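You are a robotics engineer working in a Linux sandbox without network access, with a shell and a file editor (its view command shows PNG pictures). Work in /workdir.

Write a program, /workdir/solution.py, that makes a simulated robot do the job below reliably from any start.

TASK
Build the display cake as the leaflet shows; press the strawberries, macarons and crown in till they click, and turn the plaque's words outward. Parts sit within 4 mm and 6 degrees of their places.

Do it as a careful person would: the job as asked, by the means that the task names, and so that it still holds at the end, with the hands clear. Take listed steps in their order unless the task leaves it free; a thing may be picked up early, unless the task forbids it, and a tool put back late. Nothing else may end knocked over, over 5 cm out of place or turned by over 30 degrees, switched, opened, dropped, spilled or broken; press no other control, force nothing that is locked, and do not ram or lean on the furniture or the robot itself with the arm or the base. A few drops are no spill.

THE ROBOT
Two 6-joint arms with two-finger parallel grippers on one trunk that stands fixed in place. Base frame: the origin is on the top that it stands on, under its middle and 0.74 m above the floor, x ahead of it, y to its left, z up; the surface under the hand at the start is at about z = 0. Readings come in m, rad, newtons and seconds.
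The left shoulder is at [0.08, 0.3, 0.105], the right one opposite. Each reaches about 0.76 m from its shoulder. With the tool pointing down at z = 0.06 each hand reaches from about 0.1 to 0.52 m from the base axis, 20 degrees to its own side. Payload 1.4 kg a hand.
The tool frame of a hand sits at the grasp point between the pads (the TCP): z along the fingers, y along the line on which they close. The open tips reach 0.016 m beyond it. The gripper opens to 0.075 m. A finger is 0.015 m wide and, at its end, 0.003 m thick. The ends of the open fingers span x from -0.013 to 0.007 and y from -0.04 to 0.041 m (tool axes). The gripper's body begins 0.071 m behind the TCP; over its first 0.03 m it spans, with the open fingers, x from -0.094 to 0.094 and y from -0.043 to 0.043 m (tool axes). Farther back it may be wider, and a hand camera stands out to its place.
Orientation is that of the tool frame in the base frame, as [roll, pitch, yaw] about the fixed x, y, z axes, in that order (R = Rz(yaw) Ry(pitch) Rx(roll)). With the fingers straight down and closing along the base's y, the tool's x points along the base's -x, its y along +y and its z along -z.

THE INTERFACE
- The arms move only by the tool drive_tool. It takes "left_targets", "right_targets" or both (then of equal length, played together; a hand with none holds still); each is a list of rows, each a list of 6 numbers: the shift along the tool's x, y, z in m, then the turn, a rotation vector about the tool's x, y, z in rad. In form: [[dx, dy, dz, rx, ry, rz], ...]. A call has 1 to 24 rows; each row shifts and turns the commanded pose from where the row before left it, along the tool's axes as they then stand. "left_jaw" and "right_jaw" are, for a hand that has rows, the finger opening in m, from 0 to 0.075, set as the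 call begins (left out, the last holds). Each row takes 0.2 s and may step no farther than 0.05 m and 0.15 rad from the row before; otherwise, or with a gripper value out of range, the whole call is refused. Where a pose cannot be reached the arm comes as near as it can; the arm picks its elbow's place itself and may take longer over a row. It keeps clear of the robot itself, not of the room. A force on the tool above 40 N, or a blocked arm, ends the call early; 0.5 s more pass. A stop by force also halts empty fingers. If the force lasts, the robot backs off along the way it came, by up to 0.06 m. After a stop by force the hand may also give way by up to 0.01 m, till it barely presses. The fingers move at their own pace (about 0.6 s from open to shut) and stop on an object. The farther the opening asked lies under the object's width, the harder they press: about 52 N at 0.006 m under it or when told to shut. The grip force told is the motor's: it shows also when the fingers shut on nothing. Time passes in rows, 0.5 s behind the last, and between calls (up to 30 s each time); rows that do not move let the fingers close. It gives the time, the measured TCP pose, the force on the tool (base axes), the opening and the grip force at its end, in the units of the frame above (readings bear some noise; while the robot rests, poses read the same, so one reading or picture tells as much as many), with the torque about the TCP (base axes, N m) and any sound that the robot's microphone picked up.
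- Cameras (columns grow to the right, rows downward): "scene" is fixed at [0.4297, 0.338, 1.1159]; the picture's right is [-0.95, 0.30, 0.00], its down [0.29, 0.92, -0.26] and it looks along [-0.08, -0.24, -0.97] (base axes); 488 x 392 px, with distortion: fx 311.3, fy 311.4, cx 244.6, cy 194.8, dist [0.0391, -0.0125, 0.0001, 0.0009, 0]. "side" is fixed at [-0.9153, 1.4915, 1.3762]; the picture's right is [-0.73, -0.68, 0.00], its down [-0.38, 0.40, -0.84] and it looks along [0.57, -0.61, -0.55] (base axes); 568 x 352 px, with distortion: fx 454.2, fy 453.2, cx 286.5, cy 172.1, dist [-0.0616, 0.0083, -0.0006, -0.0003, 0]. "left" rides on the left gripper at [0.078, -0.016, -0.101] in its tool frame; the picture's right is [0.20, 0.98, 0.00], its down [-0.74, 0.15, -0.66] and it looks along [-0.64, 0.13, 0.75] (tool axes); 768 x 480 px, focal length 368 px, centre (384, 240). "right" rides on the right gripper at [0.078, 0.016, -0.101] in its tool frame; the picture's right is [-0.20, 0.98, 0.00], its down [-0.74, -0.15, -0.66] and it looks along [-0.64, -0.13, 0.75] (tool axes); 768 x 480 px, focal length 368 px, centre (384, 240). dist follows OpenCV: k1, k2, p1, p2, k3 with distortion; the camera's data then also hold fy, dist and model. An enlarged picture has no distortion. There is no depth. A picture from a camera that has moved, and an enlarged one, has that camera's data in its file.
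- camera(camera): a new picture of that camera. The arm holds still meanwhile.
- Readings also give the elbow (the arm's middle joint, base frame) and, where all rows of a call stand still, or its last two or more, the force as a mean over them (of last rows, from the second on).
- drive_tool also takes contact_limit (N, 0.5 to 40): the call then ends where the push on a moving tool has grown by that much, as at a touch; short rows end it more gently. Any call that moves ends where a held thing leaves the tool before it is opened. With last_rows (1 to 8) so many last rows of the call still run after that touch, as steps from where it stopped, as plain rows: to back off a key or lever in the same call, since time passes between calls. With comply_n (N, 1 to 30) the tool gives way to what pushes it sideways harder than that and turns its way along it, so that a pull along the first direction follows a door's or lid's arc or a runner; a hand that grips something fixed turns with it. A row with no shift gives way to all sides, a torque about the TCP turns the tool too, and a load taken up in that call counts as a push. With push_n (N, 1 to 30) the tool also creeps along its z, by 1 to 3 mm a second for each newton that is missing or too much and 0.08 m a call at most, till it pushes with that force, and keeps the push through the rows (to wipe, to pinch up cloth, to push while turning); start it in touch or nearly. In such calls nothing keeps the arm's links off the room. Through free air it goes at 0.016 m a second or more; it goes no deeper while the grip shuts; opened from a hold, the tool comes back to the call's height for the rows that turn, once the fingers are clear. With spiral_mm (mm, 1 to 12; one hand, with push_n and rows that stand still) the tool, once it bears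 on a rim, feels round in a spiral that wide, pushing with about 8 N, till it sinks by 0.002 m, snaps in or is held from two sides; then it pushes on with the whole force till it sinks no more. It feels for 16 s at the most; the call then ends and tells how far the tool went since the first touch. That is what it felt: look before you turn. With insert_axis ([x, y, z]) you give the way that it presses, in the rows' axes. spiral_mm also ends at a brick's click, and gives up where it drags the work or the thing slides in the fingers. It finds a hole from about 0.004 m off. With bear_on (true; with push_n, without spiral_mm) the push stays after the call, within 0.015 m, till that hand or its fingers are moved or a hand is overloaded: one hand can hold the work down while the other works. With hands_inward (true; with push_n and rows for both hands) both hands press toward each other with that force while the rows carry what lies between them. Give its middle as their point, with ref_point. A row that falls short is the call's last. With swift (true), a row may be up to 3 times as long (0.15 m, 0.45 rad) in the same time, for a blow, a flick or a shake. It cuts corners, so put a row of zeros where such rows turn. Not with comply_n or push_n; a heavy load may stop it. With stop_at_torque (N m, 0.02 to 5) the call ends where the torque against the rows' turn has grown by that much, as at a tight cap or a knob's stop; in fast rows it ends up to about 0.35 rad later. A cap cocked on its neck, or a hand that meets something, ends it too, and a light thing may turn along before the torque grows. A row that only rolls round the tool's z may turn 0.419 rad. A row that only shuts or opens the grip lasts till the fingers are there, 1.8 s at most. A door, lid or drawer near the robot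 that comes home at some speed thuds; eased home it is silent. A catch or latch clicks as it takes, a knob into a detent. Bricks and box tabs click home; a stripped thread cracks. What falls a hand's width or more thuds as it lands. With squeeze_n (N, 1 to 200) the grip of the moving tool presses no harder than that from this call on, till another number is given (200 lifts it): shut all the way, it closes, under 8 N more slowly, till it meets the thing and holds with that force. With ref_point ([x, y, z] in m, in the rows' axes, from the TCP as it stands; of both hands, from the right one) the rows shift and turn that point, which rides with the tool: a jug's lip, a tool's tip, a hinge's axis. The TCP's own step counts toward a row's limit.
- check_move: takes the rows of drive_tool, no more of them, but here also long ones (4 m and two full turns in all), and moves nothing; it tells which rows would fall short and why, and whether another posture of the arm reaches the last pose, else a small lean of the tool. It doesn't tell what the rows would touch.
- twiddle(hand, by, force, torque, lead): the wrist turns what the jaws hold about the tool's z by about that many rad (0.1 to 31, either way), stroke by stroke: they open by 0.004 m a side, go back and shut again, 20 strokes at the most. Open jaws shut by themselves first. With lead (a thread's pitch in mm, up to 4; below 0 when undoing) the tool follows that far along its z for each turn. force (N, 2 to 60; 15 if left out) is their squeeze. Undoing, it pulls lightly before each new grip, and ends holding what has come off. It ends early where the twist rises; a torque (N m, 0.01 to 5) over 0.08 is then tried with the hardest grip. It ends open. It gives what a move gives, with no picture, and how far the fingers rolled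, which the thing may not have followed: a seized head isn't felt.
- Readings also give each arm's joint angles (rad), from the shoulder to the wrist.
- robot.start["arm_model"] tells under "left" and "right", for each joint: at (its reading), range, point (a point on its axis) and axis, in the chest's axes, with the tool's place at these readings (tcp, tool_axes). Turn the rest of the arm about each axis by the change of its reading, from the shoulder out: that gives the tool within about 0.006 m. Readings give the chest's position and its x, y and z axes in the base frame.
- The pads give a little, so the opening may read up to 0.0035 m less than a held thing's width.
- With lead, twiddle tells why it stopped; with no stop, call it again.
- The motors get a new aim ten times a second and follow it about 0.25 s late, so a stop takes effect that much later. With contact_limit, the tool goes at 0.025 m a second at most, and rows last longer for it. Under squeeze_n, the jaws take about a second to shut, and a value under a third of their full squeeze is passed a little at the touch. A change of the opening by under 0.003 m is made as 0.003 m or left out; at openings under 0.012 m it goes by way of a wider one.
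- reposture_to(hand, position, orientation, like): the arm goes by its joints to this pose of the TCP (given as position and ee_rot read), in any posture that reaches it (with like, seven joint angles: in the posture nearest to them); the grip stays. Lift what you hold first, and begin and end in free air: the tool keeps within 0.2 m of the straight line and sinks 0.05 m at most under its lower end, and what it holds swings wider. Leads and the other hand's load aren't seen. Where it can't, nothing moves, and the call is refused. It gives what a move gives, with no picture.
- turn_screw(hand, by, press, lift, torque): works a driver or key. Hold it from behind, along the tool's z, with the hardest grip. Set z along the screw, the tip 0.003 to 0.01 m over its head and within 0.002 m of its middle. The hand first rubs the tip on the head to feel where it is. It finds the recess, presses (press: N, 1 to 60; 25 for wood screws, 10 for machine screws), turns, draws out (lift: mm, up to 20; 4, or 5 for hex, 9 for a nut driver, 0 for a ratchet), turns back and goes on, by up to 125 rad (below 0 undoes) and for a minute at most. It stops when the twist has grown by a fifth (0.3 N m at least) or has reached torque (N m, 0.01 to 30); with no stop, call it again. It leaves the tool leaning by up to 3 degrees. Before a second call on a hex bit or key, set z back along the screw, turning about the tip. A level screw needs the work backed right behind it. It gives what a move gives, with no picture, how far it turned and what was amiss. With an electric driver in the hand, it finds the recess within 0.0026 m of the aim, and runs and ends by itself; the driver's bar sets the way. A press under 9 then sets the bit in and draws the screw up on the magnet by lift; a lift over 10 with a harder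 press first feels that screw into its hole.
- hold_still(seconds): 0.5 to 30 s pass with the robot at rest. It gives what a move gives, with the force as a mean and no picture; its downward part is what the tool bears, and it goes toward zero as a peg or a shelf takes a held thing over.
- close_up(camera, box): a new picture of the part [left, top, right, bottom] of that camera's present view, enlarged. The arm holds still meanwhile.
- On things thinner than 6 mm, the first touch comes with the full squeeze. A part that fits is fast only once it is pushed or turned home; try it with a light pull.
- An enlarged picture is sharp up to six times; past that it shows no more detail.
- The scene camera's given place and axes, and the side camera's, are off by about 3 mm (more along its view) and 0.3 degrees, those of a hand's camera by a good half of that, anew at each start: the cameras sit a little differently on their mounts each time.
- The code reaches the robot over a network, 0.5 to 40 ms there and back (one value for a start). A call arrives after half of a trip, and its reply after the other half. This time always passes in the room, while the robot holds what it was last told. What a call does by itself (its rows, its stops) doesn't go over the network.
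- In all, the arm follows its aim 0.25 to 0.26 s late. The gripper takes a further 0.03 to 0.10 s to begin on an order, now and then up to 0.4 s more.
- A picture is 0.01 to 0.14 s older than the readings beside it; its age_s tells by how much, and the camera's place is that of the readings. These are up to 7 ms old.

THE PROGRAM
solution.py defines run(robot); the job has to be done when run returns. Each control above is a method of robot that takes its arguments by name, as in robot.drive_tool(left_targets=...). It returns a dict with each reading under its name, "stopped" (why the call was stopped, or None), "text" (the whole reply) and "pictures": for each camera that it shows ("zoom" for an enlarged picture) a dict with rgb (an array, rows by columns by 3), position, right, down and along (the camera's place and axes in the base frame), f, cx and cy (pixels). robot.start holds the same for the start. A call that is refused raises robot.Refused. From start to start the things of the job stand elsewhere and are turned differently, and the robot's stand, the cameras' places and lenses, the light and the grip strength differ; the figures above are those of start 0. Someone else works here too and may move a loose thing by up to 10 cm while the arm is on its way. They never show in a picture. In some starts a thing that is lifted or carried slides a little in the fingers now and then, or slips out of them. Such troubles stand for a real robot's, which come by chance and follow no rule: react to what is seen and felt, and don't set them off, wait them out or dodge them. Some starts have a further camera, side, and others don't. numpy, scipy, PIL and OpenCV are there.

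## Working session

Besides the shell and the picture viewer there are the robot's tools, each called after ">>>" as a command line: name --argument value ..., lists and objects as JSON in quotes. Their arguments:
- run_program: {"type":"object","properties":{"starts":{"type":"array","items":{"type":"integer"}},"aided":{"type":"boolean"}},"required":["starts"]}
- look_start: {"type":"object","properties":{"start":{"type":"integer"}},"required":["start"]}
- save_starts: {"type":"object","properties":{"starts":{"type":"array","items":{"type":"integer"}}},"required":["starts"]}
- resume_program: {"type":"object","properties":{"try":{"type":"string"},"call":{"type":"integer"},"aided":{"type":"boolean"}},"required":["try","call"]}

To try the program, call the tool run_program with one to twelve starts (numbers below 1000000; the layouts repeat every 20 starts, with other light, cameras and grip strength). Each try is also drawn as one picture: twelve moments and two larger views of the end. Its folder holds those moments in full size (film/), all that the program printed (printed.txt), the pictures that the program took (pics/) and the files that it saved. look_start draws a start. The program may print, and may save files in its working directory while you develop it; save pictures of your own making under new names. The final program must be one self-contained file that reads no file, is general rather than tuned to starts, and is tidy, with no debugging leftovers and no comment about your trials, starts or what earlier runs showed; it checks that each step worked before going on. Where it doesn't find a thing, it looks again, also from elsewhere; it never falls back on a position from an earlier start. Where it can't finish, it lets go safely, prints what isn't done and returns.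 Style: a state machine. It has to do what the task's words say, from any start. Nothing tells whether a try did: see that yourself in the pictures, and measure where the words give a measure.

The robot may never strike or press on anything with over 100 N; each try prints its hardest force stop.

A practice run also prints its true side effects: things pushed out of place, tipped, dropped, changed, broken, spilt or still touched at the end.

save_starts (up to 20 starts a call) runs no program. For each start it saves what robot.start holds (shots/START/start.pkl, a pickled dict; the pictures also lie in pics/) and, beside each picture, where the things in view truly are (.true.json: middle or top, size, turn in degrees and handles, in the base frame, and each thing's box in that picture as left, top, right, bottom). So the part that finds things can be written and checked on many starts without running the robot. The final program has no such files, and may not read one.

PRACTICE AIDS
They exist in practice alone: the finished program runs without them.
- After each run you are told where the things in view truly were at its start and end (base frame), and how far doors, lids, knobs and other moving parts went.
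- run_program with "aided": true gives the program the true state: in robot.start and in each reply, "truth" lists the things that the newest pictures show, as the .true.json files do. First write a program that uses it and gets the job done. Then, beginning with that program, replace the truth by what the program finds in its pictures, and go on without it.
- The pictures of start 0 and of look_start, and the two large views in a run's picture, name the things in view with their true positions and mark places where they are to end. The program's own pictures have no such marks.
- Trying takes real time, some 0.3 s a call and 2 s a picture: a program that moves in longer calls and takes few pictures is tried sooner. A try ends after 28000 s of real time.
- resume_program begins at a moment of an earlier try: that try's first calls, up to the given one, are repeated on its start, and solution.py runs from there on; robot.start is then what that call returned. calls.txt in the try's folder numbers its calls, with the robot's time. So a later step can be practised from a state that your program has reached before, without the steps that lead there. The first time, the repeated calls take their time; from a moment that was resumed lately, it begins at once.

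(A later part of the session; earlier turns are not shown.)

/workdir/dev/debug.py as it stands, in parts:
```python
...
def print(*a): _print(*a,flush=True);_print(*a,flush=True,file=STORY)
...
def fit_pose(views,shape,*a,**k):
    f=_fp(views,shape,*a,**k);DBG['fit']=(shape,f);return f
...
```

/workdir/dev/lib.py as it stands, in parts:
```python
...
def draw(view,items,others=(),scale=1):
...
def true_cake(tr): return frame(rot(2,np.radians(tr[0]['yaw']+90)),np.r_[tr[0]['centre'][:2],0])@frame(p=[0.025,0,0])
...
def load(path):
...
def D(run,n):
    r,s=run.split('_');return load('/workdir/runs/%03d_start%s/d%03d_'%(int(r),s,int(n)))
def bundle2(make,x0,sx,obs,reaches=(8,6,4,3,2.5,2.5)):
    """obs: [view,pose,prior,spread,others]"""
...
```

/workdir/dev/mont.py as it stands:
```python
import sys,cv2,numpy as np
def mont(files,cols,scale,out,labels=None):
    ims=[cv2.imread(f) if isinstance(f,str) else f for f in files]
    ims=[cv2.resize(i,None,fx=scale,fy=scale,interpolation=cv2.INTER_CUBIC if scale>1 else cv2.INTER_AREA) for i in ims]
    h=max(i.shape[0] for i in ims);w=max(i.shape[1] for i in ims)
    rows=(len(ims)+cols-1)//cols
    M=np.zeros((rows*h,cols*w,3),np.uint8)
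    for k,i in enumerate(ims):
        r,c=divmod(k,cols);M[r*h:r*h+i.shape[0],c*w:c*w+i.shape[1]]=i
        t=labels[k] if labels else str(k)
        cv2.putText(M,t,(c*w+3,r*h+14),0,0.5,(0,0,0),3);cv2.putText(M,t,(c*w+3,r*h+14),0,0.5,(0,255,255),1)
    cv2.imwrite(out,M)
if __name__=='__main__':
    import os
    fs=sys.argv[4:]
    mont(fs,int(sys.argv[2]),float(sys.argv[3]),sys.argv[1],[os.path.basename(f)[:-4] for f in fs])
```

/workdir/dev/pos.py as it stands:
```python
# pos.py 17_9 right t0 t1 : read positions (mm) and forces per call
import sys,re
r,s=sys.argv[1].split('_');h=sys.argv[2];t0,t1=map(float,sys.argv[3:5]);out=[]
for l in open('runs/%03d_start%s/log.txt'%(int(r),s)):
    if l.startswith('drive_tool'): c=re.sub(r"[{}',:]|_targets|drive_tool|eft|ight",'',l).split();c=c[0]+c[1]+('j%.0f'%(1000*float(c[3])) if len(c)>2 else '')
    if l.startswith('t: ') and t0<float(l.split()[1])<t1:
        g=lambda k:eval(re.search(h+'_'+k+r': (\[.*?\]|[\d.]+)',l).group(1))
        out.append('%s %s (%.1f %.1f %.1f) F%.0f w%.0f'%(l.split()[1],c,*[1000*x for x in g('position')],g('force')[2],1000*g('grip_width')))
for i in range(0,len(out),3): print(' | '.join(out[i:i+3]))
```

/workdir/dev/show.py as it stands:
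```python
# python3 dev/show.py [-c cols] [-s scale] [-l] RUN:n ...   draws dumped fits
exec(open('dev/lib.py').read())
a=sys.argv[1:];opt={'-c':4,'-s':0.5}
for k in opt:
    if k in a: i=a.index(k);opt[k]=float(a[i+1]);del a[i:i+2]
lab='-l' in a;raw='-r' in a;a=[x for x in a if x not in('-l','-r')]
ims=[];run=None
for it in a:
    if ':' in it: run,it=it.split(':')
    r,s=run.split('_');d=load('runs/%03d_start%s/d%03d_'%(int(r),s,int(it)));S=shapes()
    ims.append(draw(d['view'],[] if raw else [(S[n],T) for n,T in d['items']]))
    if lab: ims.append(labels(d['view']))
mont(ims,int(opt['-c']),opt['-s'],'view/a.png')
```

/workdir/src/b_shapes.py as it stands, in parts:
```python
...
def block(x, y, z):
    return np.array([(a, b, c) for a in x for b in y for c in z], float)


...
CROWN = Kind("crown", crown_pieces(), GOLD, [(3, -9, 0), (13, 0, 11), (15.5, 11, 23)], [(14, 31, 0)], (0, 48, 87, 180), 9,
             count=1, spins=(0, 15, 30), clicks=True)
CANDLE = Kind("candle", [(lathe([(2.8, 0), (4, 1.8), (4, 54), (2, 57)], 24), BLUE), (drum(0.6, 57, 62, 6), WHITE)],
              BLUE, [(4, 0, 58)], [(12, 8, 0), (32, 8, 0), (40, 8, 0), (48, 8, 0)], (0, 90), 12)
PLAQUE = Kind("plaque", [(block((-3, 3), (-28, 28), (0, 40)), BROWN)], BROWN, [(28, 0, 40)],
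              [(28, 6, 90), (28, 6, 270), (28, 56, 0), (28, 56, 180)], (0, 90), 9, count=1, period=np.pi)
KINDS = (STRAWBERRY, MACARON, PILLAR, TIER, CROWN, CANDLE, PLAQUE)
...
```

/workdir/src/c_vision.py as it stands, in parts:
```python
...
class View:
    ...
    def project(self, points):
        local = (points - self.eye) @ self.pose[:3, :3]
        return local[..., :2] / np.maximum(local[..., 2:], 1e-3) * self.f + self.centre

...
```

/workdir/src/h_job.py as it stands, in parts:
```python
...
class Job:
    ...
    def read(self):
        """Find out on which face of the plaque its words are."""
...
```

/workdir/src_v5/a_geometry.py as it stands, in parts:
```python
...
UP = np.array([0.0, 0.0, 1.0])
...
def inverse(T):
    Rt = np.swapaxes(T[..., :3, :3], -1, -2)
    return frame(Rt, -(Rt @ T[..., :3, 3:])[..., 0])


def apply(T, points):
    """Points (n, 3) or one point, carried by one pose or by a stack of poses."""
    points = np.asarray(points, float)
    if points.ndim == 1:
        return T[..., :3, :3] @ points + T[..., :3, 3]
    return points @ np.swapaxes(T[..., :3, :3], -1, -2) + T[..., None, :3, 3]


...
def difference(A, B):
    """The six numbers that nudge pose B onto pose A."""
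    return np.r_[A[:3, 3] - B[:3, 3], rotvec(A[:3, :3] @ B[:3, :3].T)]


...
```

View /workdir/view/a.png

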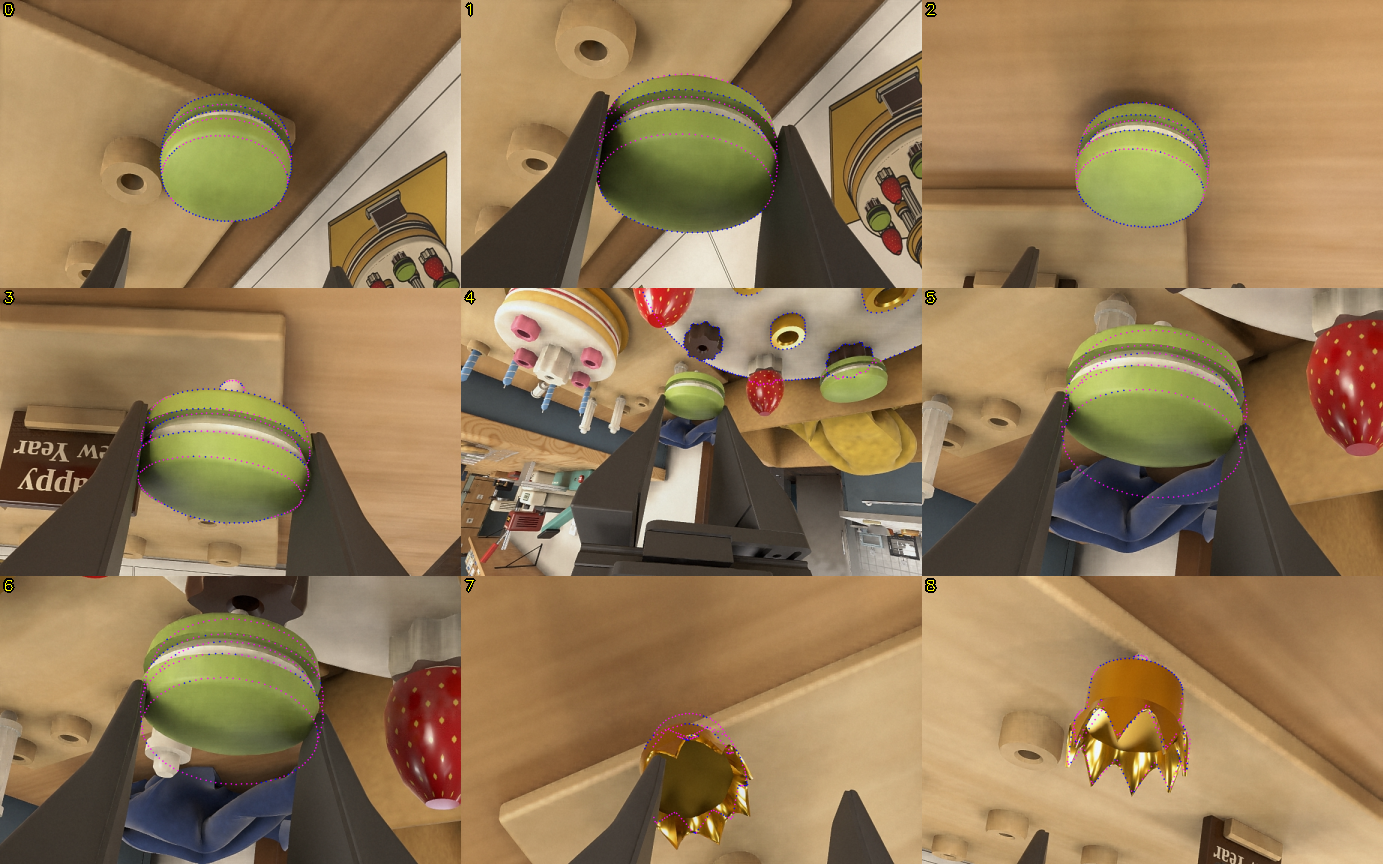

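```bash
cd /workdir; cat > dev/t53.py <<'EOF'
# true slides between successive in-hand looks
exec(open('dev/lib.py').read())
import re
np.set_printoptions(precision=1)
for run in sys.argv[1:]:
    r,s=run.split('_');d1=D(run,1);ck=[t for t in d1['truth'] if 'display' in t['name']][0];C=d1['bodies'][0][1]@inverse(true_cake([ck]))
    last=None;n=0
    for f in sorted(glob.glob('runs/%03d_start%s/d*_*.pkl'%(int(r),s))):
        if 'look' in f or 'offered' in f: last=None
        if 'held' not in f: continue
        d=pickle.load(open(f,'rb'));name,P=d['items'][0];k={k.name:k for k in KINDS}[name];T=d['extra']['tool'];n+=1
        c=apply(T@P,k.shape.centre);L=[t for t in d['truth'] if name in t['name']]
        t=min(L,key=lambda t:np.linalg.norm(apply(C,t['centre'])-c)) if L else None
        if t is None or np.linalg.norm(apply(C,t['centre'])-c)>.03: last=None;continue
        x=apply(inverse(T)@C,t['centre'])*1000
        if last is not None and np.linalg.norm(x-last)>4: print(run,f.split('/')[-1],x-last,'down in tool',-T[2,:3].round(1),'tilt',t['tilt'],'w',d['extra']['width'])
        if last is None:
            e=x-1000*apply(d['extra']['prior'],k.shape.centre-0.0025*UP*(k is CANDLE))
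            if np.linalg.norm(e)>6: print(run,f.split('/')[-1],'FIRST',e,'down in tool',-T[2,:3].round(1))
        last=x
    print(run,n)
EOF
python3 dev/t53.py 17_1 17_4 17_8 17_9 19_23 19_24 19_28 19_29; sed -n '1,/^class Sighting/p' src/c_vision.py
```

```text
17_1 68
17_4 63
17_8 d021_held_strawberry.pkl FIRST [ 2.   1.6 -5.7] down in tool [ 0.7 -0.   0.7]
17_8 57
17_9 98
19_23 d145_held_candle.pkl [-4.8 -0.8  0.4] down in tool [0.7 0.  0.7] tilt 3 w 0.0069
19_23 51
19_24 d031_held_strawberry.pkl FIRST [3.4 1.6 7.5] down in tool [0.5 0.  0.8]
19_24 d247_held_candle.pkl [ 1.1 -4.1 -1.4] down in tool [ 0.8 -0.   0.6] tilt 1 w 0.0068
19_24 76
19_28 d058_held_macaron.pkl [-0.7  5.4  0.5] down in tool [ 0.6 -0.   0.8] tilt 0 w 0.0368
19_28 66
19_29 d061_held_macaron.pkl FIRST [-0.8  1.4  7. ] down in tool [0.3 0.  1. ]
19_29 d065_held_macaron.pkl [ 7.1 -2.9 10.5] down in tool [0.5 0.  0.9] tilt 1 w 0.0357
19_29 70


# ---------------------------------------------------------------- pictures

# Typical looks: colour, weight, then the mean and the spread of
# (log red/green, log blue/green, log brightness), all relative to white icing.
LOOKS = [
    (WHITE, 1.0, (0.0, 0.01, 0.0), (0.03, 0.035, 0.22)),
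    (WHITE, 0.4, (0.04, -0.05, -0.4), (0.05, 0.07, 0.3)),
    (RED, 1.0, (1.05, -0.05, -0.85), (0.33, 0.11, 0.32)),
    (RED, 0.5, (1.15, -0.3, -1.25), (0.3, 0.17, 0.3)),
    (RED, 0.5, (1.2, 0.0, -1.9), (0.4, 0.15, 0.4)),
    (GREEN, 1.0, (-0.14, -0.52, -0.45), (0.055, 0.11, 0.32)),
    (GREEN, 0.6, (-0.08, -0.6, -1.3), (0.05, 0.14, 0.35)),
    (BLUE, 1.0, (-0.22, 0.25, -0.38), (0.09, 0.08, 0.27)),
    (PINK, 1.0, (0.52, 0.22, -0.45), (0.14, 0.07, 0.3)),
    (BROWN, 1.0, (0.29, -0.17, -1.25), (0.08, 0.08, 0.25)),
    (BROWN, 0.4, (0.35, -0.45, -1.75), (0.07, 0.17, 0.3)),
    (GOLD, 1.0, (0.19, -0.76, -0.6), (0.055, 0.11, 0.35)),
    (GOLD, 0.7, (0.26, -0.92, -0.95), (0.08, 0.22, 0.45)),
    (GOLD, 0.4, (0.45, -1.6, -1.2), (0.1, 0.35, 0.4)),
    (SPONGE, 0.7, (0.18, -0.5, -0.35), (0.045, 0.055, 0.25)),
    (PLYWOOD, 1.5, (0.12, -0.22, -0.28), (0.03, 0.045, 0.25)),
    (TABLE, 1.5, (0.2, -0.29, -0.35), (0.035, 0.05, 0.25)),
    (DARK, 1.0, (0.02, 0.02, -1.15), (0.055, 0.07, 0.35)),
    (DARK, 0.5, (0.12, -0.15, -1.9), (0.12, 0.2, 0.4)),
    (UNKNOWN, 1.0, (0.0, 0.0, -0.8), (0.6, 0.6, 0.9)),
]


def colour_features(rgb, white):
    c = rgb / np.float32(white)
    c = np.log(np.where(rgb > 248, c.max(-1, keepdims=True), c) + np.float32(0.05))  # a clipped channel is the brightest
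    return np.stack([c[..., 0] - c[..., 1], c[..., 2] - c[..., 1], c.mean(-1)], -1)


def colour_odds(rgb, white):
    """For each pixel, how probable each colour is."""
    features = colour_features(rgb, white)
    odds = np.full(features.shape[:-1] + (len(COLOURS),), 1e-12, np.float32)
    for colour, weight, mean, spread in LOOKS:
        z = (features - np.float32(mean)) / np.float32(spread)
        odds[..., colour] += weight / np.prod(spread) * np.exp(-0.5 * np.einsum("...k,...k", z, z))
    return odds / odds.sum(-1, keepdims=True)


def guess_white(rgb):
    pixels = np.reshape(rgb, (-1, 3))[::5].astype(float)
    return 0.95 * np.median(pixels[pixels.min(1) >= np.percentile(pixels.min(1), 96)], 0)


def icing_white(view, cake):
    """The colour of the cake's icing in a view, allowing for clipped pixels; None if too little of it shows."""
    points = apply(cake, np.vstack([ring(r, 40, z=CAKE_TOP) for r in (8, 15, 53, 57, 95)]) / 1000)
    pixels = view.project(points[~view.hidden(points, [(CAKE, cake)])])
    if len(pixels) < 25:
        return None
    rgb = sample(view.rgb, pixels[None])[0] + 1
    rgb = rgb[rgb[:, 2] >= np.percentile(rgb[:, 2], 15)]
    unclipped = rgb[rgb.max(1) <= max(245, np.percentile(rgb.max(1), 10))]
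    return np.median(unclipped / unclipped[:, 2:], 0) * np.median(rgb[:, 2])


def camera_pose(picture):
    axes = np.c_[picture["right"], picture["down"], picture["along"]]
    u, _, vt = np.linalg.svd(axes)
    return frame(u @ vt, picture["position"])


def sample(image, pixels):
    """Bilinear values of an image at an (n, m, 2) array of pixels."""
    pixels = np.asarray(pixels, np.float32)
    return cv2.remap(image, pixels[..., 0], pixels[..., 1], cv2.INTER_LINEAR, borderMode=cv2.BORDER_REPLICATE)


class View:
    """A picture and the pose of its camera.

    screens are the bodies of the camera's own hand; covered marks the pixels that other arms may hide.
    """

    def __init__(self, picture, pose, white, screens=(), covered=None):
        self.rgb = np.asarray(picture["rgb"], np.float32)
        self.f, self.centre = picture["f"], np.array([picture["cx"], picture["cy"]]) - 0.5
        self.size = np.array(self.rgb.shape[1::-1])
        self.pose, self.white = pose, white
        self.covered = np.zeros(self.rgb.shape[:2], np.uint8) if covered is None else covered
        self._screens = [(shape, inverse(pose) @ T) for shape, T in screens]
        self._odds = None

    @property
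    def screens(self):
        return [(shape, self.pose @ T) for shape, T in self._screens]

    @property
    def eye(self):
        return self.pose[:3, 3]

    @property
    def odds(self):
        if self._odds is None:
            self._odds = colour_odds(cv2.GaussianBlur(self.rgb, (0, 0), 0.6), self.white)
        return self._odds

    def depth(self, points):
        return (points - self.eye) @ self.pose[:3, 2]

    def cover(self, centres, radii):
        """Mark the pixels that spheres hide."""
        for pixel, depth, radius in zip(self.project(centres), self.depth(centres), radii):
            if depth > radius:
                cv2.circle(self.covered, tuple(int(k) for k in np.clip(pixel, -1e5, 1e5)), int(self.f * radius / depth), 1, -1)

    def window(self, point, radius, count):
        """The picture within a radius (m) round a point, resampled to count pixels across."""
        scale = count * self.depth(point) / (2 * radius * self.f)
        corner = self.project(point) - count / 2 / scale
        warp = np.c_[scale * np.eye(2), -scale * corner]
        rgb = cv2.GaussianBlur(self.rgb, (0, 0), 0.3 / scale) if scale < 0.7 else self.rgb
        cx, cy = (self.centre - corner) * scale + 0.5
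        picture = dict(rgb=cv2.warpAffine(rgb, warp, (count, count), borderMode=cv2.BORDER_REPLICATE), f=self.f * scale, cx=cx, cy=cy)
        covered = cv2.warpAffine(self.covered, warp, (count, count), flags=cv2.INTER_NEAREST, borderValue=1)
        return View(picture, self.pose, self.white, self.screens, covered)

    def project(self, points):
        local = (points - self.eye) @ self.pose[:3, :3]
        return local[..., :2] / np.maximum(local[..., 2:], 1e-3) * self.f + self.centre

    def rays(self, pixels):
        xy = (np.asarray(pixels, float) - self.centre) / self.f
        return unit(np.concatenate([xy, np.ones_like(xy[..., :1])], -1)) @ self.pose[:3, :3].T

    def on_level(self, pixels, z):
        rays = self.rays(pixels)
        return self.eye + rays * (z - self.eye[2]) / np.minimum(rays[..., 2:], -1e-3)

    def shows(self, pixels, margin=0):
        inside = np.all((pixels >= margin) & (pixels <= self.size - 1 - margin), -1)
        u, v = (np.clip(pixels[..., k], 0, self.size[k] - 1).astype(int) for k in (0, 1))
        return inside & (self.covered[v, u] == 0)

    def paint(self, bodies):
        """The colour that each pixel would have if it showed the bodies, which are listed from back to front."""
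        image = np.full(self.rgb.shape[:2], UNKNOWN, np.uint8)
        for shape, T in bodies:
            local = inverse(self.pose) @ T
            eye = apply(inverse(T), self.eye)
            order = np.abs(shape.piece_centres[:, 2] - eye[2]) + 0.01 * np.linalg.norm(shape.piece_centres - eye, axis=1)
            for index in np.argsort(-order):
                points = apply(local, shape.pieces[index][0])
                front, back = points[points[:, 2] > 0.02], points[points[:, 2] <= 0.02]
                if len(front) and len(back):
                    share = (front[:, None, 2:] - 0.02) / (front[:, None, 2:] - back[:, 2:])
                    front = np.vstack([front, (front[:, None] + share * (back - front[:, None])).reshape(-1, 3)])
                if len(front):
                    pixels = np.clip(front[:, :2] / front[:, 2:] * self.f + self.centre, -3e4, 3e4)
                    hull = cv2.convexHull(np.rint(pixels * 16).astype(np.int32))
                    cv2.fillConvexPoly(image, hull, int(shape.colours[index]), cv2.LINE_8, 4)
        return image

    def first_hits(self, rays, bodies):
        """For each ray the body, piece and colour that it meets first (-1, -1, UNKNOWN for none), and how far."""
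        nearest = np.full(len(rays), np.inf)
        body, piece, colour = np.full(len(rays), -1), np.full(len(rays), -1), np.full(len(rays), UNKNOWN)
        for index, (shape, T) in enumerate(bodies):
            offset = apply(T, shape.centre) - self.eye
            near = np.nonzero((rays @ offset) ** 2 > offset @ offset - shape.radius ** 2)[0]
            if not len(near):
                continue
            t, which = shape.cast(apply(inverse(T), self.eye), rays[near] @ T[:3, :3])
            won = t < nearest[near]
            hit = near[won]
            nearest[hit], body[hit], piece[hit], colour[hit] = t[won], index, which[won], shape.colours[which[won]]
        return body, piece, colour, nearest

    def hidden(self, points, bodies=()):
        """Whether points lie outside the picture, or behind the robot or the bodies."""
        return ~self.shows(self.project(points)) | screened(self.eye, points, list(bodies) + self.screens)


def screened(eye, points, bodies):
    """Whether bodies stand between an eye and each of some points."""
    rays, distance = unit(points - eye), np.linalg.norm(points - eye, axis=1)
    return np.any([shape.cast(apply(inverse(T), eye), rays @ T[:3, :3])[0] < distance - 0.001 for shape, T in bodies], 0)


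def outline(view, shape, pose, others=(), creases=False, most=500):
    """Visible edges of a shape: points in its frame, normals in the picture, and the colours inside and outside.

    With creases, edges that have the same colour on both sides are included.
    """
    to_eye = apply(inverse(pose), view.eye) - shape.edge_at
    facing = np.array([np.sum(normal * unit(to_eye), 1) for normal in (shape.edge_n1, shape.edge_n2)])
    edge = np.nonzero((facing[0] * facing[1] < 0) | (creases & shape.edge_sharp & (facing.min(0) > 0.15)))[0]
    edge = edge[view.shows(view.project(apply(pose, shape.edge_at[edge])), 4)]
    across = np.cross(shape.edge_step[edge], to_eye[edge])
    length = view.f * np.linalg.norm(across, axis=1) / np.sum(to_eye[edge] ** 2, 1)
    pitch = max(length.sum() / most, 2.0)
    chosen = np.diff(np.floor(np.cumsum(length) / pitch), prepend=0) > 0
    edge, across = edge[chosen], unit(across[chosen])
    across *= np.where(np.sum(across * (shape.edge_n1[edge] + shape.edge_n2[edge]), 1) < 0, -1, 1)[:, None]
    across, rays = across @ pose[:3, :3].T, unit(-to_eye[edge]) @ pose[:3, :3].T
    probes = unit(np.vstack([rays + across * k / view.f for k in (-0.7, 1.5, -3.0, 4.0)]))
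    bodies = [(shape, pose)] + list(others) + view.screens
    body, piece, colour, depth = (a.reshape(4, -1) for a in view.first_hits(probes, bodies))
    nearer = np.linalg.norm(to_eye[edge], axis=1) - depth
    keep = (body[0] == 0) & (piece[0] == shape.edge_piece[edge]) & ~((body[1:] > 0) & (nearer[1:] > 0.003)).any(0)
    folded = (facing.min(0)[edge] > 0) & (body[1] == 0) & (piece[1] == piece[0])
    keep &= (colour[0] != colour[1]) | (creases & (folded | (nearer[1] < -0.004)))
    normals = unit((across @ view.pose[:3, :3])[:, :2])
    return shape.edge_at[edge][keep], normals[keep], colour[0][keep], colour[1][keep]


def step_sizes(values, at, span):
    """Along axis 1: the mean of span values before each index in at, less the mean of span values after it."""
    total = np.concatenate([np.zeros_like(values[:, :1]), np.cumsum(values, 1)], 1)
    return (total[:, at] - total[:, at - span] - total[:, at + span + 1] + total[:, at + 1]) / span


def find_edges(view, pixels, normals, inside, outside, reach):
    """Along each normal, the offset of the best edge, and its strength: up to 1 with the right colours, else 0.5."""
    if not len(pixels):
        return np.zeros(0), np.zeros(0)
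    step = max(0.5, reach / 16)
    half, span = int(round(reach / step)), max(int(round(2.5 / step)), 2)
    along = np.arange(-half - span, half + span + 1) * step
    line = pixels[:, None] + along[:, None] * normals[:, None]
    tangent = normals[:, None, ::-1] * [1, -1]
    rgb = sum(sample(view.rgb, line + k * tangent) for k in (-1, 0, 1)) / 3
    odds = colour_odds(rgb, view.white)
    rows, at = np.arange(len(pixels)), np.arange(span, span + 2 * half + 1)
    inner, outer = odds[rows, :, inside], odds[rows, :, outside] * (outside != UNKNOWN)[:, None]
    drop = np.clip(step_sizes(inner - 0.5 * outer, at, span), -0.5, 1) * (inside != outside)[:, None]
    jump = np.linalg.norm(step_sizes(rgb, at, span), axis=-1)
    score = 0.6 * drop * np.minimum(jump / 15, 1) + 0.5 * jump ** 2 / (jump ** 2 + 18 ** 2) * (jump + 60) / (jump + 90)
    best = np.argmax(score * (1 - 0.35 * (along[at] / reach) ** 2), 1)
    window = at[best][:, None] + np.arange(-span, span + 1)
    colours = rgb[rows[:, None], window]
    slope = np.maximum(np.einsum("nkc,nc->nk", np.diff(colours, axis=1), colours[:, -1] - colours[:, 0]), 0) ** 2 + 1e-9
    return np.sum(slope * (along[window][:, 1:] - step / 2), 1) / slope.sum(1), np.clip(score[rows, best], 0, 1)


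class Fit:
    """A pose found in pictures, with its information matrix and the share of the outline that was seen there."""

    def __init__(self, pose, information, share, count):
        self.pose, self.information, self.share, self.count = pose, information, share, count


def fit_pose(views, shape, pose, others=(), reaches=(8, 4, 2.5), prior=None, spread=(0.02,) * 3 + (0.3,) * 3,
             creases=False):
    """Move a pose till the shape's outline lies on the colour edges of the views.

    The pose is drawn to prior (or to where it began) within spread: six deviations, or a weight matrix.
    """
    prior = pose if prior is None else prior
    stiffness = np.diag(1 / np.square(spread)) if np.ndim(spread) == 1 else spread
    information, share, count = np.zeros((6, 6)), 0.0, 0
    for reach in reaches:
        matches = []
        for view in views:
            points, normals, inside, outside = outline(view, shape, pose, others, creases and reach < 5)
            pixels = view.project(apply(pose, points))
            offset, strength = find_edges(view, pixels, normals, inside, outside, reach)
            matches.append((view, points, normals, pixels + offset[:, None] * normals, strength, np.where(inside == outside, 0.25, 1)))
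        count = sum(len(match[1]) for match in matches)
        if count < 8:
            return Fit(pose, np.zeros((6, 6)), 0.0, count)
        for scale in np.geomspace(reach / 2, max(reach / 5, 0.6), 4):
            information, gradient, seen = np.zeros((6, 6)), np.zeros(6), 0.0
            for view, points, normals, found, strength, due in matches:
                world = apply(pose, points)
                pixels = view.project(world)
                error = np.sum((found - pixels) * normals, 1)
                depth = view.depth(world)
                pull = np.c_[normals * view.f, -np.sum(normals * (pixels - view.centre), 1)] / depth[:, None]
                pull = pull @ view.pose[:3, :3].T
                J = np.c_[pull, np.cross(world - pose[:3, 3], pull)]
                weight = np.where(strength > 0.08, strength, 0) / (1 + (error / scale) ** 2) ** 2 / (1 + scale ** 2)
                information += J.T @ (J * weight[:, None])
                gradient += J.T @ (weight * error)
                seen += np.sum(due * np.minimum(strength / (0.1 + 0.2 * due), 1) * (np.abs(error) < 1.2))
            pose = nudged(pose, np.linalg.solve(information + stiffness, gradient + stiffness @ difference(prior, pose)))
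            share = seen / sum(match[-1].sum() for match in matches)
    return Fit(pose, information, share, count)


def best_shift(view, shape, pose, others=(), reach=60, rolls=(0.0,)):
    """Swing a pose about the camera, by up to reach pixels, to where its colours agree best with the picture."""
    corners = view.project(apply(pose, shape.points))
    low, high = np.maximum(corners.min(0), -reach), np.minimum(corners.max(0), view.size + reach)
    if np.any(high - low < 4):
        return pose
    pitch = max(np.sqrt(np.prod(high - low) / 6000), 1.0)
    pixels = np.stack(np.meshgrid(*(np.arange(a, b, pitch) for a, b in zip(low, high))), -1).reshape(-1, 2)
    body, _, colour, _ = view.first_hits(view.rays(pixels), [(shape, pose)] + list(others))
    groups = [np.nonzero((body == 0) & (colour == c))[0] for c in set(shape.colours) - {DARK}]
    groups = [g[::max(len(g) // 100, 1)] for g in groups if len(g) > 5]
    if not groups:
        return pose
    weight = np.concatenate([np.full(len(g), min(1, len(g) / 40) / len(g)) for g in groups])
    pixels, colour = pixels[np.concatenate(groups)], colour[np.concatenate(groups)]
    step = max(reach / 15, 1.0)
    odds = ndimage.uniform_filter(view.odds, (int(step) | 1, int(step) | 1, 1))
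    shifts = np.stack(np.meshgrid(*[np.arange(-15, 16) * step] * 2), -1).reshape(-1, 2)
    middle, best = pixels.mean(0), (-np.inf, None, None)
    for roll in rolls:
        moved = np.rint(middle + (pixels - middle) @ rot(2, roll)[:2, :2].T + shifts[:, None]).astype(int)
        u, v = np.clip(moved[..., 0], 0, view.size[0] - 1), np.clip(moved[..., 1], 0, view.size[1] - 1)
        score = np.where(view.shows(moved), odds[v, u, colour] + 0.2 * odds[v, u, DARK], 0.2) @ weight
        if score.max() > best[0]:
            best = (score.max(), shifts[score.argmax()], roll)
    before, after = view.rays(middle), view.rays(middle + best[1])
    R = turn(after * best[2]) @ swing(before, after)
    return frame(R, view.eye - R @ view.eye) @ pose


def edge_grain(view, blur):
    """The direction across the edge at each pixel, as a complex number of twice that angle and of size up to 1."""
    level = cv2.GaussianBlur(np.log(view.rgb + 25), (0, 0), blur)
    slope = blur * (cv2.Sobel(level, -1, 1, 0, scale=1 / 8) + 1j * cv2.Sobel(level, -1, 0, 1, scale=1 / 8))
    return np.sum(slope ** 2, -1) / (np.sum(np.abs(slope) ** 2, -1) + 0.0013) * (view.covered == 0)


class Evidence:
    """What a view says for (+1) or against (-1) a part at each pixel, given the known bodies."""

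    def __init__(self, view, ground, bodies):
        self.view, self.bodies = view, bodies
        bodies = sorted(bodies, key=lambda body: -np.linalg.norm(apply(body[1], body[0].centre) - view.eye))
        self.expected, standing = view.paint(ground + bodies), view.paint(bodies)
        screened = cv2.dilate(np.uint8(view.paint(view.screens) != UNKNOWN), np.ones((3, 3))) > 0
        agrees = np.take_along_axis(view.odds, standing[..., None], -1)[..., 0] * (standing != UNKNOWN)
        self.least = np.where(screened, -0.1, -1 + 0.7 * np.maximum(agrees, view.odds[..., DARK])).astype(np.float32)
        self._maps = {}

    def of(self, colour):
        if colour not in self._maps:
            explained = cv2.dilate(np.uint8(self.expected == colour), np.ones((5, 5))) > 0
            marked = self.view.odds[..., WHITE] if colour in (BROWN, BLUE) else 0  # lettering and stripes
            votes = np.clip(2 * self.view.odds[..., colour] + marked - 1, self.least, np.where(explained, 0.1, 1))
            self._maps[colour] = np.float32(votes * (self.view.covered == 0))
        return self._maps[colour]

    def grain(self):
        return ndimage.gaussian_filter(edge_grain(self.view, 0.8), 0.8)

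    def colours(self, kind, pose, reach=0):
        """For each shift by up to reach pixels, the votes within a part less those just outside it; and its area."""
        image = self.view.paint([(kind.shape, pose)])
        inside = np.uint8(image != UNKNOWN)
        near, far = (cv2.dilate(inside, cv2.getStructuringElement(cv2.MORPH_ELLIPSE, (k, k))) for k in (3, 9))
        x, y, width, height = cv2.boundingRect(far)
        scores, area = np.zeros((2 * reach + 1,) * 2), max(int(inside.sum()), 1)
        terms = [(self.of(colour), image == colour, 1 if colour == kind.colour else 1.5) for colour in set(np.unique(image)) - {UNKNOWN, DARK}]
        terms += [(np.maximum(self.of(kind.colour), 0), far > near, -area / max(np.sum(far > near), 1))] * bool(width)
        for votes, mask, weight in terms:
            scores += weight * cv2.matchTemplate(np.pad(votes, reach)[y:y + height + 2 * reach, x:x + width + 2 * reach],
                                                 np.float32(mask[y:y + height, x:x + width]), cv2.TM_CCORR)
        return scores, area

    def edges(self, kind, pose, reach):
        """How well the picture's edges run along a part's outline, for each shift by up to reach pixels."""
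        points, normals, _, _ = outline(self.view, kind.shape, pose, self.bodies, True, 120)
        u, v = np.rint(self.view.project(apply(pose, points))).astype(int).T
        windows = np.lib.stride_tricks.sliding_window_view(np.pad(self.grain, reach), (2 * reach + 1,) * 2)
        return np.tensordot((normals @ [1, -1j]) ** 2, windows[v, u], 1).real / (len(points) + 20)


def resting_poses(kind, place, level, tilts):
    """Every way, in coarse steps, in which a part can rest at some tilts on a level, with its middle over a place."""
    poses = []
    for tilt in tilts:
        if kind.period:
            turns = np.arange(0, kind.period, 0.17)
        else:
            turns = np.linspace(0, 2 * np.pi, max(int(round(22 * np.sin(tilt))), 1), endpoint=False)
        for R in rot(2, turns) @ rot(1, tilt):
            lift = level - (kind.shape.points @ R[2]).min()
            poses.append(frame(R, np.r_[place[:2] - (R @ kind.shape.centre)[:2], lift]))
    return poses


def turned(kind, a, b):
    """The angle between two poses of a part, leaving out turns about the axis of a round one."""
    return np.linalg.norm(difference(a, b)[3:]) if kind.period else angle_between(a[:3, 2], b[:3, 2])


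class Sighting:
```

```bash
cd /workdir; grep -A26 "PICK right candle" runs/019_start23/story.txt | cut -c1-170 | head -30; tail -14 runs/019_start23/log.txt | cut -c1-420 | tail -6;  grep -n "check_move" -A1 runs/019_start23/log.txt | tail -100 | head -14 | cut -c1-300; python3 dev/pos.py 19_23 right 800 830 | tail -32
```

```text
[ 772] PICK right candle tilt 0 at [ 299. -422.   41.] merit -1.2 angle 40 w 8 tool tilt 40 cpu 3.3
[ 792] d138_look_candle q0.52 sh0.93 moved [-1.8 -2.6  0.7] turned 1 TRUE err [ 0.4 -0.8  0.2] tilt 1/0
[ 797]    take w 6.9 F [0.7 0.1 0.2] shift [ 1.1 -0.2  1.3]
[ 798] d139_held_candle w6.9 q0.61 sh0.82 moved [ 3.8 -0.2 -0.7] angle 40->40 side 0.1 TRUE err [ 0.3 -1.3  1.2] tilt 1/1
[ 798] PLACE right seat 16 merit -1.6 angle 40 w 9 tool tilt 40 cpu 0.4
[ 803] d140_seat sh 0.77 n 119 [ 1.   1.   0.9  0.1  0.3 -8.2]
[ 803] d141_held_candle w6.9 q0.48 sh0.84 moved [ 0.1 -0.5 -0.1] angle 40->40 side 0.1 TRUE err [-0.5 -1.5  1.1] tilt 0/1
[ 804] d142_seat sh 0.66 n 119 [ 0.7  0.6  0.3  0.4  0.4 -5.9]
[ 804] d143_held_candle w6.9 q0.42 sh0.85 moved [-0.2 -0.2  0.1] angle 40->40 side 0.1 TRUE err [ 0.1 -1.6 -0. ] tilt 2/2
[ 816]    bear 14N 28.6, 16N 27.5, 11N 28.0
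[ 816]    lower False [   7.7    5.4   28.   115.6 -164.2    0.5]
[ 818] d144_seat sh 0.57 n 111 [-4.7 -2.8 -1.9 -0.6 -2.3 -6.1]
[ 818] d145_held_candle w6.9 q0.38 sh0.91 moved [-0.3  0.8  0.2] angle 40->40 side 0.1 TRUE err [-3.2 -3.4 -2.9] tilt 3/3
[ 830]    bear 18N 24.7, 19N 21.0, 16N 24.1
[ 830]    lower False [   7.7    6.7   24.1  110.5 -158.8    3.7]
[ 831] d146_seat sh 0.74 n 180 [0. 0. 0. 0. 0. 0.]
[ 831] d147_held_candle w6.9 NONE q0.00 sh0.00 moved [0. 0. 0.] angle 40->40 side 0.1 TRUE err [43.4 36.8 66.4] tilt 2/28
place: row 1 steps farther than a row can; nothing moved
recover: row 1 steps farther than a row can; nothing moved
recover: row 1 steps farther than a row can; nothing moved
recover: row 1 steps farther than a row can; nothing moved
recover: row 1 steps farther than a row can; nothing moved
recover: row 1 steps farther than a row can; nothing moved
recover: row 1 steps farther than a row can; nothing moved
recover: row 1 steps farther than a row can; nothing moved
recover: row 1 steps farther than a row can; nothing moved
recover: row 1 steps farther than a row can; nothing moved
check_move {'right_targets': 10}
every row is in reach
drive_tool {'right_targets': 1, 'right_jaw': 0.0}
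t: 880.5 | left_position: [0.1116, 0.6271, 0.3184] | left_force: [0.0, 1.4, 2.6] | left_mean force: [0.69, 1.48, 2.55] | left_moment: [-0.04, -0.05, 0.0] | left_grip_width: 0.0456 | left_finger_force: 0.1 | right_position: [0.3301, -0.0943, 0.1678] | right_force: [-0.1, -0.1, 1.6] | right_mean force: [-0.19, 0.37, 1.7] | right_moment: [0.01, 0.05, -0.02] | right_grip_width: 0.0069 | right_finger_force: 60.2 | right j
check_move {'right_targets': 10}
every row is in reach
1502-every row is in reach
--
1505:check_move {'right_targets': 17}
1506-every row is in reach
--
1509:check_move {'right_targets': 17}
1510-every row is in reach
--
1513:check_move {'right_targets': 17}
1514-every row is in reach
--
1517:check_move {'right_targets': 17}
1518-every row is in reach
--
802.6 r16 (374.3 -46.8 264.8) F-5 w7 | 804.1 r3 (377.4 -47.3 259.0) F5 w7 | 806.0 r5 (384.4 -43.7 257.3) F6 w7
807.6 r5 (384.5 -43.6 256.5) F3 w7 | 809.2 r5 (383.8 -42.5 256.0) F6 w7 | 810.8 r5 (383.4 -42.8 255.1) F9 w7
812.3 r5 (383.0 -42.5 254.0) F11 w7 | 814.7 r9 (380.2 -44.2 251.2) F14 w7 | 815.6 r2 (380.5 -44.4 250.2) F16 w7
816.5 r2 (380.8 -43.5 250.4) F11 w7 | 817.9 r4 (381.3 -42.5 254.0) F7 w7 | 819.9 r6 (370.2 -49.5 254.0) F13 w7
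821.5 r5 (379.8 -45.5 252.0) F13 w7 | 823.0 r5 (382.5 -45.9 251.1) F14 w7 | 824.6 r5 (381.8 -45.5 248.4) F16 w7
826.1 r5 (381.1 -46.1 248.4) F15 w7 | 828.2 r8 (377.3 -47.6 245.2) F18 w7 | 829.2 r2 (377.6 -47.6 241.5) F19 w7
```

```bash
cd /workdir; for s in 24 28 29; do grep -A23 "PICK left plaque" runs/019_start$s/story.txt | cut -c1-170 | grep -v -E "REVIEW|FINISH|DONE|resurvey"; echo; done;  python3 dev/show.py -c 3 -s 0.6 19_24:256 257 259 19_28:161 165 169
```

```text
[1361] PICK left plaque tilt 0 at [212. 449.  30.] merit -9.1 angle 30 w 56 tool tilt 30 cpu 0.3
[1364] d256_look_plaque q0.30 sh0.95 moved [-0.4  0.3 -0.4] turned 0 TRUE err [ 2.   0.6 -0.3] tilt 0/0
[1369]    take w 55.1 F [-0.6 -1.   0.5] shift [ 0.1 -0.2 -0.1]
[1371] d257_held_plaque w55.1 q0.46 sh0.88 moved [-0.1  0.6 -2.6] angle 30->21 side 1.2 TRUE err [ 1.1  0.9 -0.1] tilt 9/0
[1371] PLACE left seat 18 merit -1.7 angle 21 w 57 tool tilt 21 cpu 0.1
[1378] d258_seat sh 0.82 n 138 [ 0.4 -1.   0.4 -1.  -0.   1.2]
[1378] d259_held_plaque w55.1 q0.47 sh0.93 moved [ 1.2 -0.3 -2.3] angle 21->23 side 1.2 TRUE err [-2.8  0.7  1.3] tilt 1/8
[1380] d260_seat sh 0.85 n 121 [ 0.7 -0.3 -0.4  0.2 -1.9 -1.7]
[1380] d261_held_plaque w55.1 q0.53 sh0.74 moved [-0.9 -0.2  1.1] angle 23->24 side 1.0 TRUE err [-2.1  1.2  0.5] tilt 1/7
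[1388]    bear 4N 2.0, 7N 1.5, 6N 1.9
[1388]    lower True [  0.4  -0.5   1.9   9.3  -5.6 -24.4]
[1392] d262_check_plaque True q0.43 sh1.00 [  2.  -0.  -1.  -4.  13. -14.] nominal TRUE err [-1.8  0.8  0. ] tilt 0/0
Not done: strawberry

[1037] PICK left plaque tilt 0 at [288. 240.  29.] merit -5.0 angle 20 w 6 tool tilt 20 cpu 0.1
[1043] d160_look_plaque q0.12 sh0.78 moved [ 0.9 -1.5 -0.1] turned 0 TRUE err [-3.4 -1.8 -0.8] tilt 0/0
[1047]    take w 5.2 F [0.3 0.6 1.7] shift [ 0.5 -0.1  0. ]
[1048] d161_held_plaque w5.2 q0.14 sh0.77 moved [ 0.1  0.1 -0.2] angle 20->20 side -0.0 TRUE err [-3.1 -2.2 -1.5] tilt 0/0
[1048] PLACE left seat 18 merit -1.0 angle 20 w 7 tool tilt 20 cpu 0.2
[1052] d162_seat sh 0.68 n 181 [ 0.7 -0.4  0.4 -1.8 -2.8  0.4]
[1052] d163_held_plaque w5.2 q0.17 sh0.70 moved [0.1 0.4 0.1] angle 20->20 side 0.1 TRUE err [ 0.4 -3.  -0.5] tilt 0/0
[1054] d164_seat sh 0.64 n 199 [ 1.  -0.6 -0.  -1.1 -1.5 -2.1]
[1054] d165_held_plaque w5.2 q0.18 sh0.73 moved [-0.2  0.1 -0.2] angle 20->20 side -0.1 TRUE err [-1.  -3.2 -1.3] tilt 0/1
[1062]    bear 10N 7.2, 9N 7.6, 10N 7.7
[1062]    lower False [ 0.1  0.6  7.7  0.6 -5.8  2.4]
[1063] d166_seat sh 0.67 n 205 [ 1.3 -1.  -0.2 -1.5 -1.7 -3.7]
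[1063] d167_held_plaque w5.2 NONE q0.19 sh0.59 moved [-0.3 -0.5 -0. ] angle 20->20 side -0.2 TRUE err [-0.5 -2.7 -0.5] tilt 1/1
[1069]    bear 8N 8.1, 11N 8.2, 5N 8.2
[1069]    lower False [ -1.4   1.9   8.2 -13.1   7.6  -4.4]
[1071] d168_seat sh 0.65 n 194 [ 1.  -0.9 -0.1 -0.9 -3.  -4.3]
[1071] d169_held_plaque w5.2 q0.20 sh0.68 moved [-0.1  0.  -0. ] angle 20->20 side -0.3 TRUE err [-1.  -3.2 -1.2] tilt 1/1
[1079]    bear 9N 6.9, 11N 6.3, 3N -0.4
[1079]    lower True [-0.3 -0.7 -0.4  9.4  3.6  0.6]
[1096] d170_check_plaque True q-0.09 sh0.97 [  2.  -2.  -2. -17.   9. -26.] nominal TRUE err [-1.   0.3  0. ] tilt 0/0

[1035] PICK left plaque tilt 0 at [264. 339.  30.] merit -5.2 angle 10 w 6 tool tilt 10 cpu 0.1
[1040] d170_look_plaque q0.23 sh0.71 moved [-0.2  0.7  0. ] turned 0 TRUE err [-1.2 -1.9 -0. ] tilt 0/0
[1045]    take w 5.0 F [-0.4  0.6 -0.6] shift [ 0.2 -0.   0.5]
[1047] d171_held_plaque w5.0 q0.06 sh0.85 moved [0.6 0.4 0.2] angle 10->10 side -0.3 TRUE err [-1.3 -1.8  0.9] tilt 1/1
[1047] PLACE left seat 18 merit -1.5 angle 10 w 7 tool tilt 10 cpu 0.2
[1052] d172_seat sh 0.93 n 187 [ 1.9 -0.5  1.   0.4 -2.1 -6.9]
[1052] d173_held_plaque w5.0 q0.13 sh0.93 moved [ 0.1 -0.   0.1] angle 10->10 side -0.6 TRUE err [ 1.  -1.7  2.1] tilt 1/0
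[1053] d174_seat sh 0.87 n 202 [ 2.1 -0.4  0.6 -1.4 -3.8 -4.4]
[1053] d175_held_plaque w5.0 q0.12 sh0.78 moved [-0.1 -0.6 -0.2] angle 10->10 side -0.1 TRUE err [-0.2 -1.3  1.2] tilt 0/0
[1058]    bear 11N 9.4, 11N 9.6, 11N 9.7
[1058]    lower False [-0.1  1.5  9.7 -7.5 -0.1  5.5]
[1060] d176_seat sh 0.76 n 196 [ 1.2 -1.1  0.8 -0.8 -4.4 -7.6]
[1060] d177_held_plaque w5.0 q0.17 sh0.90 moved [-0.3  0.2  0. ] angle 10->10 side -0.2 TRUE err [-0.5 -2.2  1.3] tilt 0/0
[1067]    bear 10N 8.6, 10N 8.4, 6N 8.4
[1067]    lower False [ -0.3  -1.6   8.4 -10.7  -2.8  -8.8]
[1068] d178_seat sh 0.74 n 203 [ 1.9 -0.8  1.  -0.9 -2.8 -5.6]
[1068] d179_held_plaque w5.0 NONE q0.17 sh0.61 moved [ 0.5 -0.3  0.2] angle 10->10 side -0.1 TRUE err [-0.1 -2.4  1.5] tilt 0/0
[1075]    bear 3N 0.8, 8N 0.8, 4N 0.8
[1075]    lower True [-0.4  0.4  0.8  5.2 -5.3 -1.6]
check: the right arm may not go there
```

View /workdir/view/a.png

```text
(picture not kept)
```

```bash
cd /workdir; cat > dev/t54.py <<'EOF'
exec(open('dev/lib.py').read())
d=D('19_24',257);print([t for t in d['truth'] if 'plaque' in t['name']]);print({t['name']:t.get('size') for t in d['truth']})
import json
for f in glob.glob('shots/*/pics/*.true.json')[:80]:
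    j=json.load(open(f));L=j if isinstance(j,list) else list(j.values())[0]
    for t in L:
        if isinstance(t,dict) and not any(k.name in t['name'] for k in KINDS if k is not CROWN) and 'display' not in t['name']: print(f,t);break
    else: continue
    break
make=lambda x:[(block((-x[0]/2,x[0]/2),(-x[1]/2,x[1]/2),(20-x[2]/2,20+x[2]/2)),BROWN)]
obs=[]
for r,n in (('19_24',256),('19_24',257),('19_24',262),('19_28',170),('19_24',255),('19_28',159)):
    d=D(r,n);P=(d['extra'] or {}).get('prior',d['pose'])
    obs.append([d['view'],d['pose'],P,(0.003,)*3+(0.005,0.005,0.03),[] if n==257 else [b for b in d['bodies'] if b[0] is not PLAQUE.shape]])
    bundle2(make,[6,56,40],[1,.01,3],obs[-1:])
bundle2(make,[6,56,40],[1,.01,3],obs)
EOF
python3 dev/t54.py
```

```text
[{'name': 'greeting plaque', 'centre': [0.213, 0.45, 0.079], 'size': [0.056, 0.006, 0.04], 'yaw': -85.0, 'tilt': 0, 'foot_top_z': [0.059, 0.099]}]
{'display cake': [0.24, 0.27, 0.078], 'cake pillar': [0.018, 0.018, 0.071], 'upper tier': [0.112, 0.112, 0.081], 'model candle': [0.008, 0.008, 0.057], 'greeting plaque': [0.056, 0.006, 0.04], 'model strawberry': [0.03, 0.03, 0.043], 'model macaron': [0.038, 0.038, 0.03]}Traceback (most recent call last):
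  File "/workdir/dev/t54.py", line 6, in <module>
    for t in L:
             ^
TypeError: 'float' object is not iterable
```

```bash
cd /workdir; python3 - <<'EOF'
s=open('dev/t54.py').read();i=s.index('import json');j=s.index('make=');open('dev/t54.py','w').write(s[:i]+s[j:]+'''
d=D('19_24',257);v=d['view'];P=d['extra']['prior']
f=fit_pose([v],PLAQUE.shape,d['pose'],[],(10,8,6,4,3,2.5,2.5),P,(0.003,)*3+(0.02,0.002,0.02),True);print(f.share,difference(f.pose,P))
c=v.project(apply(P,PLAQUE.shape.centre)).astype(int)
ims=[draw(v,[(PLAQUE.shape,X)],scale=2)[2*c[1]-300:2*c[1]+300,2*c[0]-380:2*c[0]+380] for X in(d['pose'],f.pose)]
cv2.imwrite('view/a.png',np.hstack(ims))
''')
EOF
python3 dev/t54.py | tail -8
```

```text
[ 5.68 56.   39.34] [0.96] sd [0.34 0.01 0.18]
[ 5.22 56.   39.79] [0.74] sd [0.48 0.01 0.13]
[ 5.55 56.   39.39] [0.95] sd [0.44 0.01 2.68]
[ 5.   56.   39.09] [0.96] sd [0.39 0.01 2.69]
[ 5.83 56.   40.49] [0.91] sd [0.36 0.01 0.23]
[ 5.5 56.  39.3] [0.98] sd [0.31 0.01 0.19]
[ 4.9  56.   39.74] [0.96 0.74 0.99 0.96 0.95 0.9 ] sd [0.19 0.01 0.09]
0.7039976049877577 [-0.0049 -0.0003  0.0035  0.0042 -0.0001 -0.0114]
```

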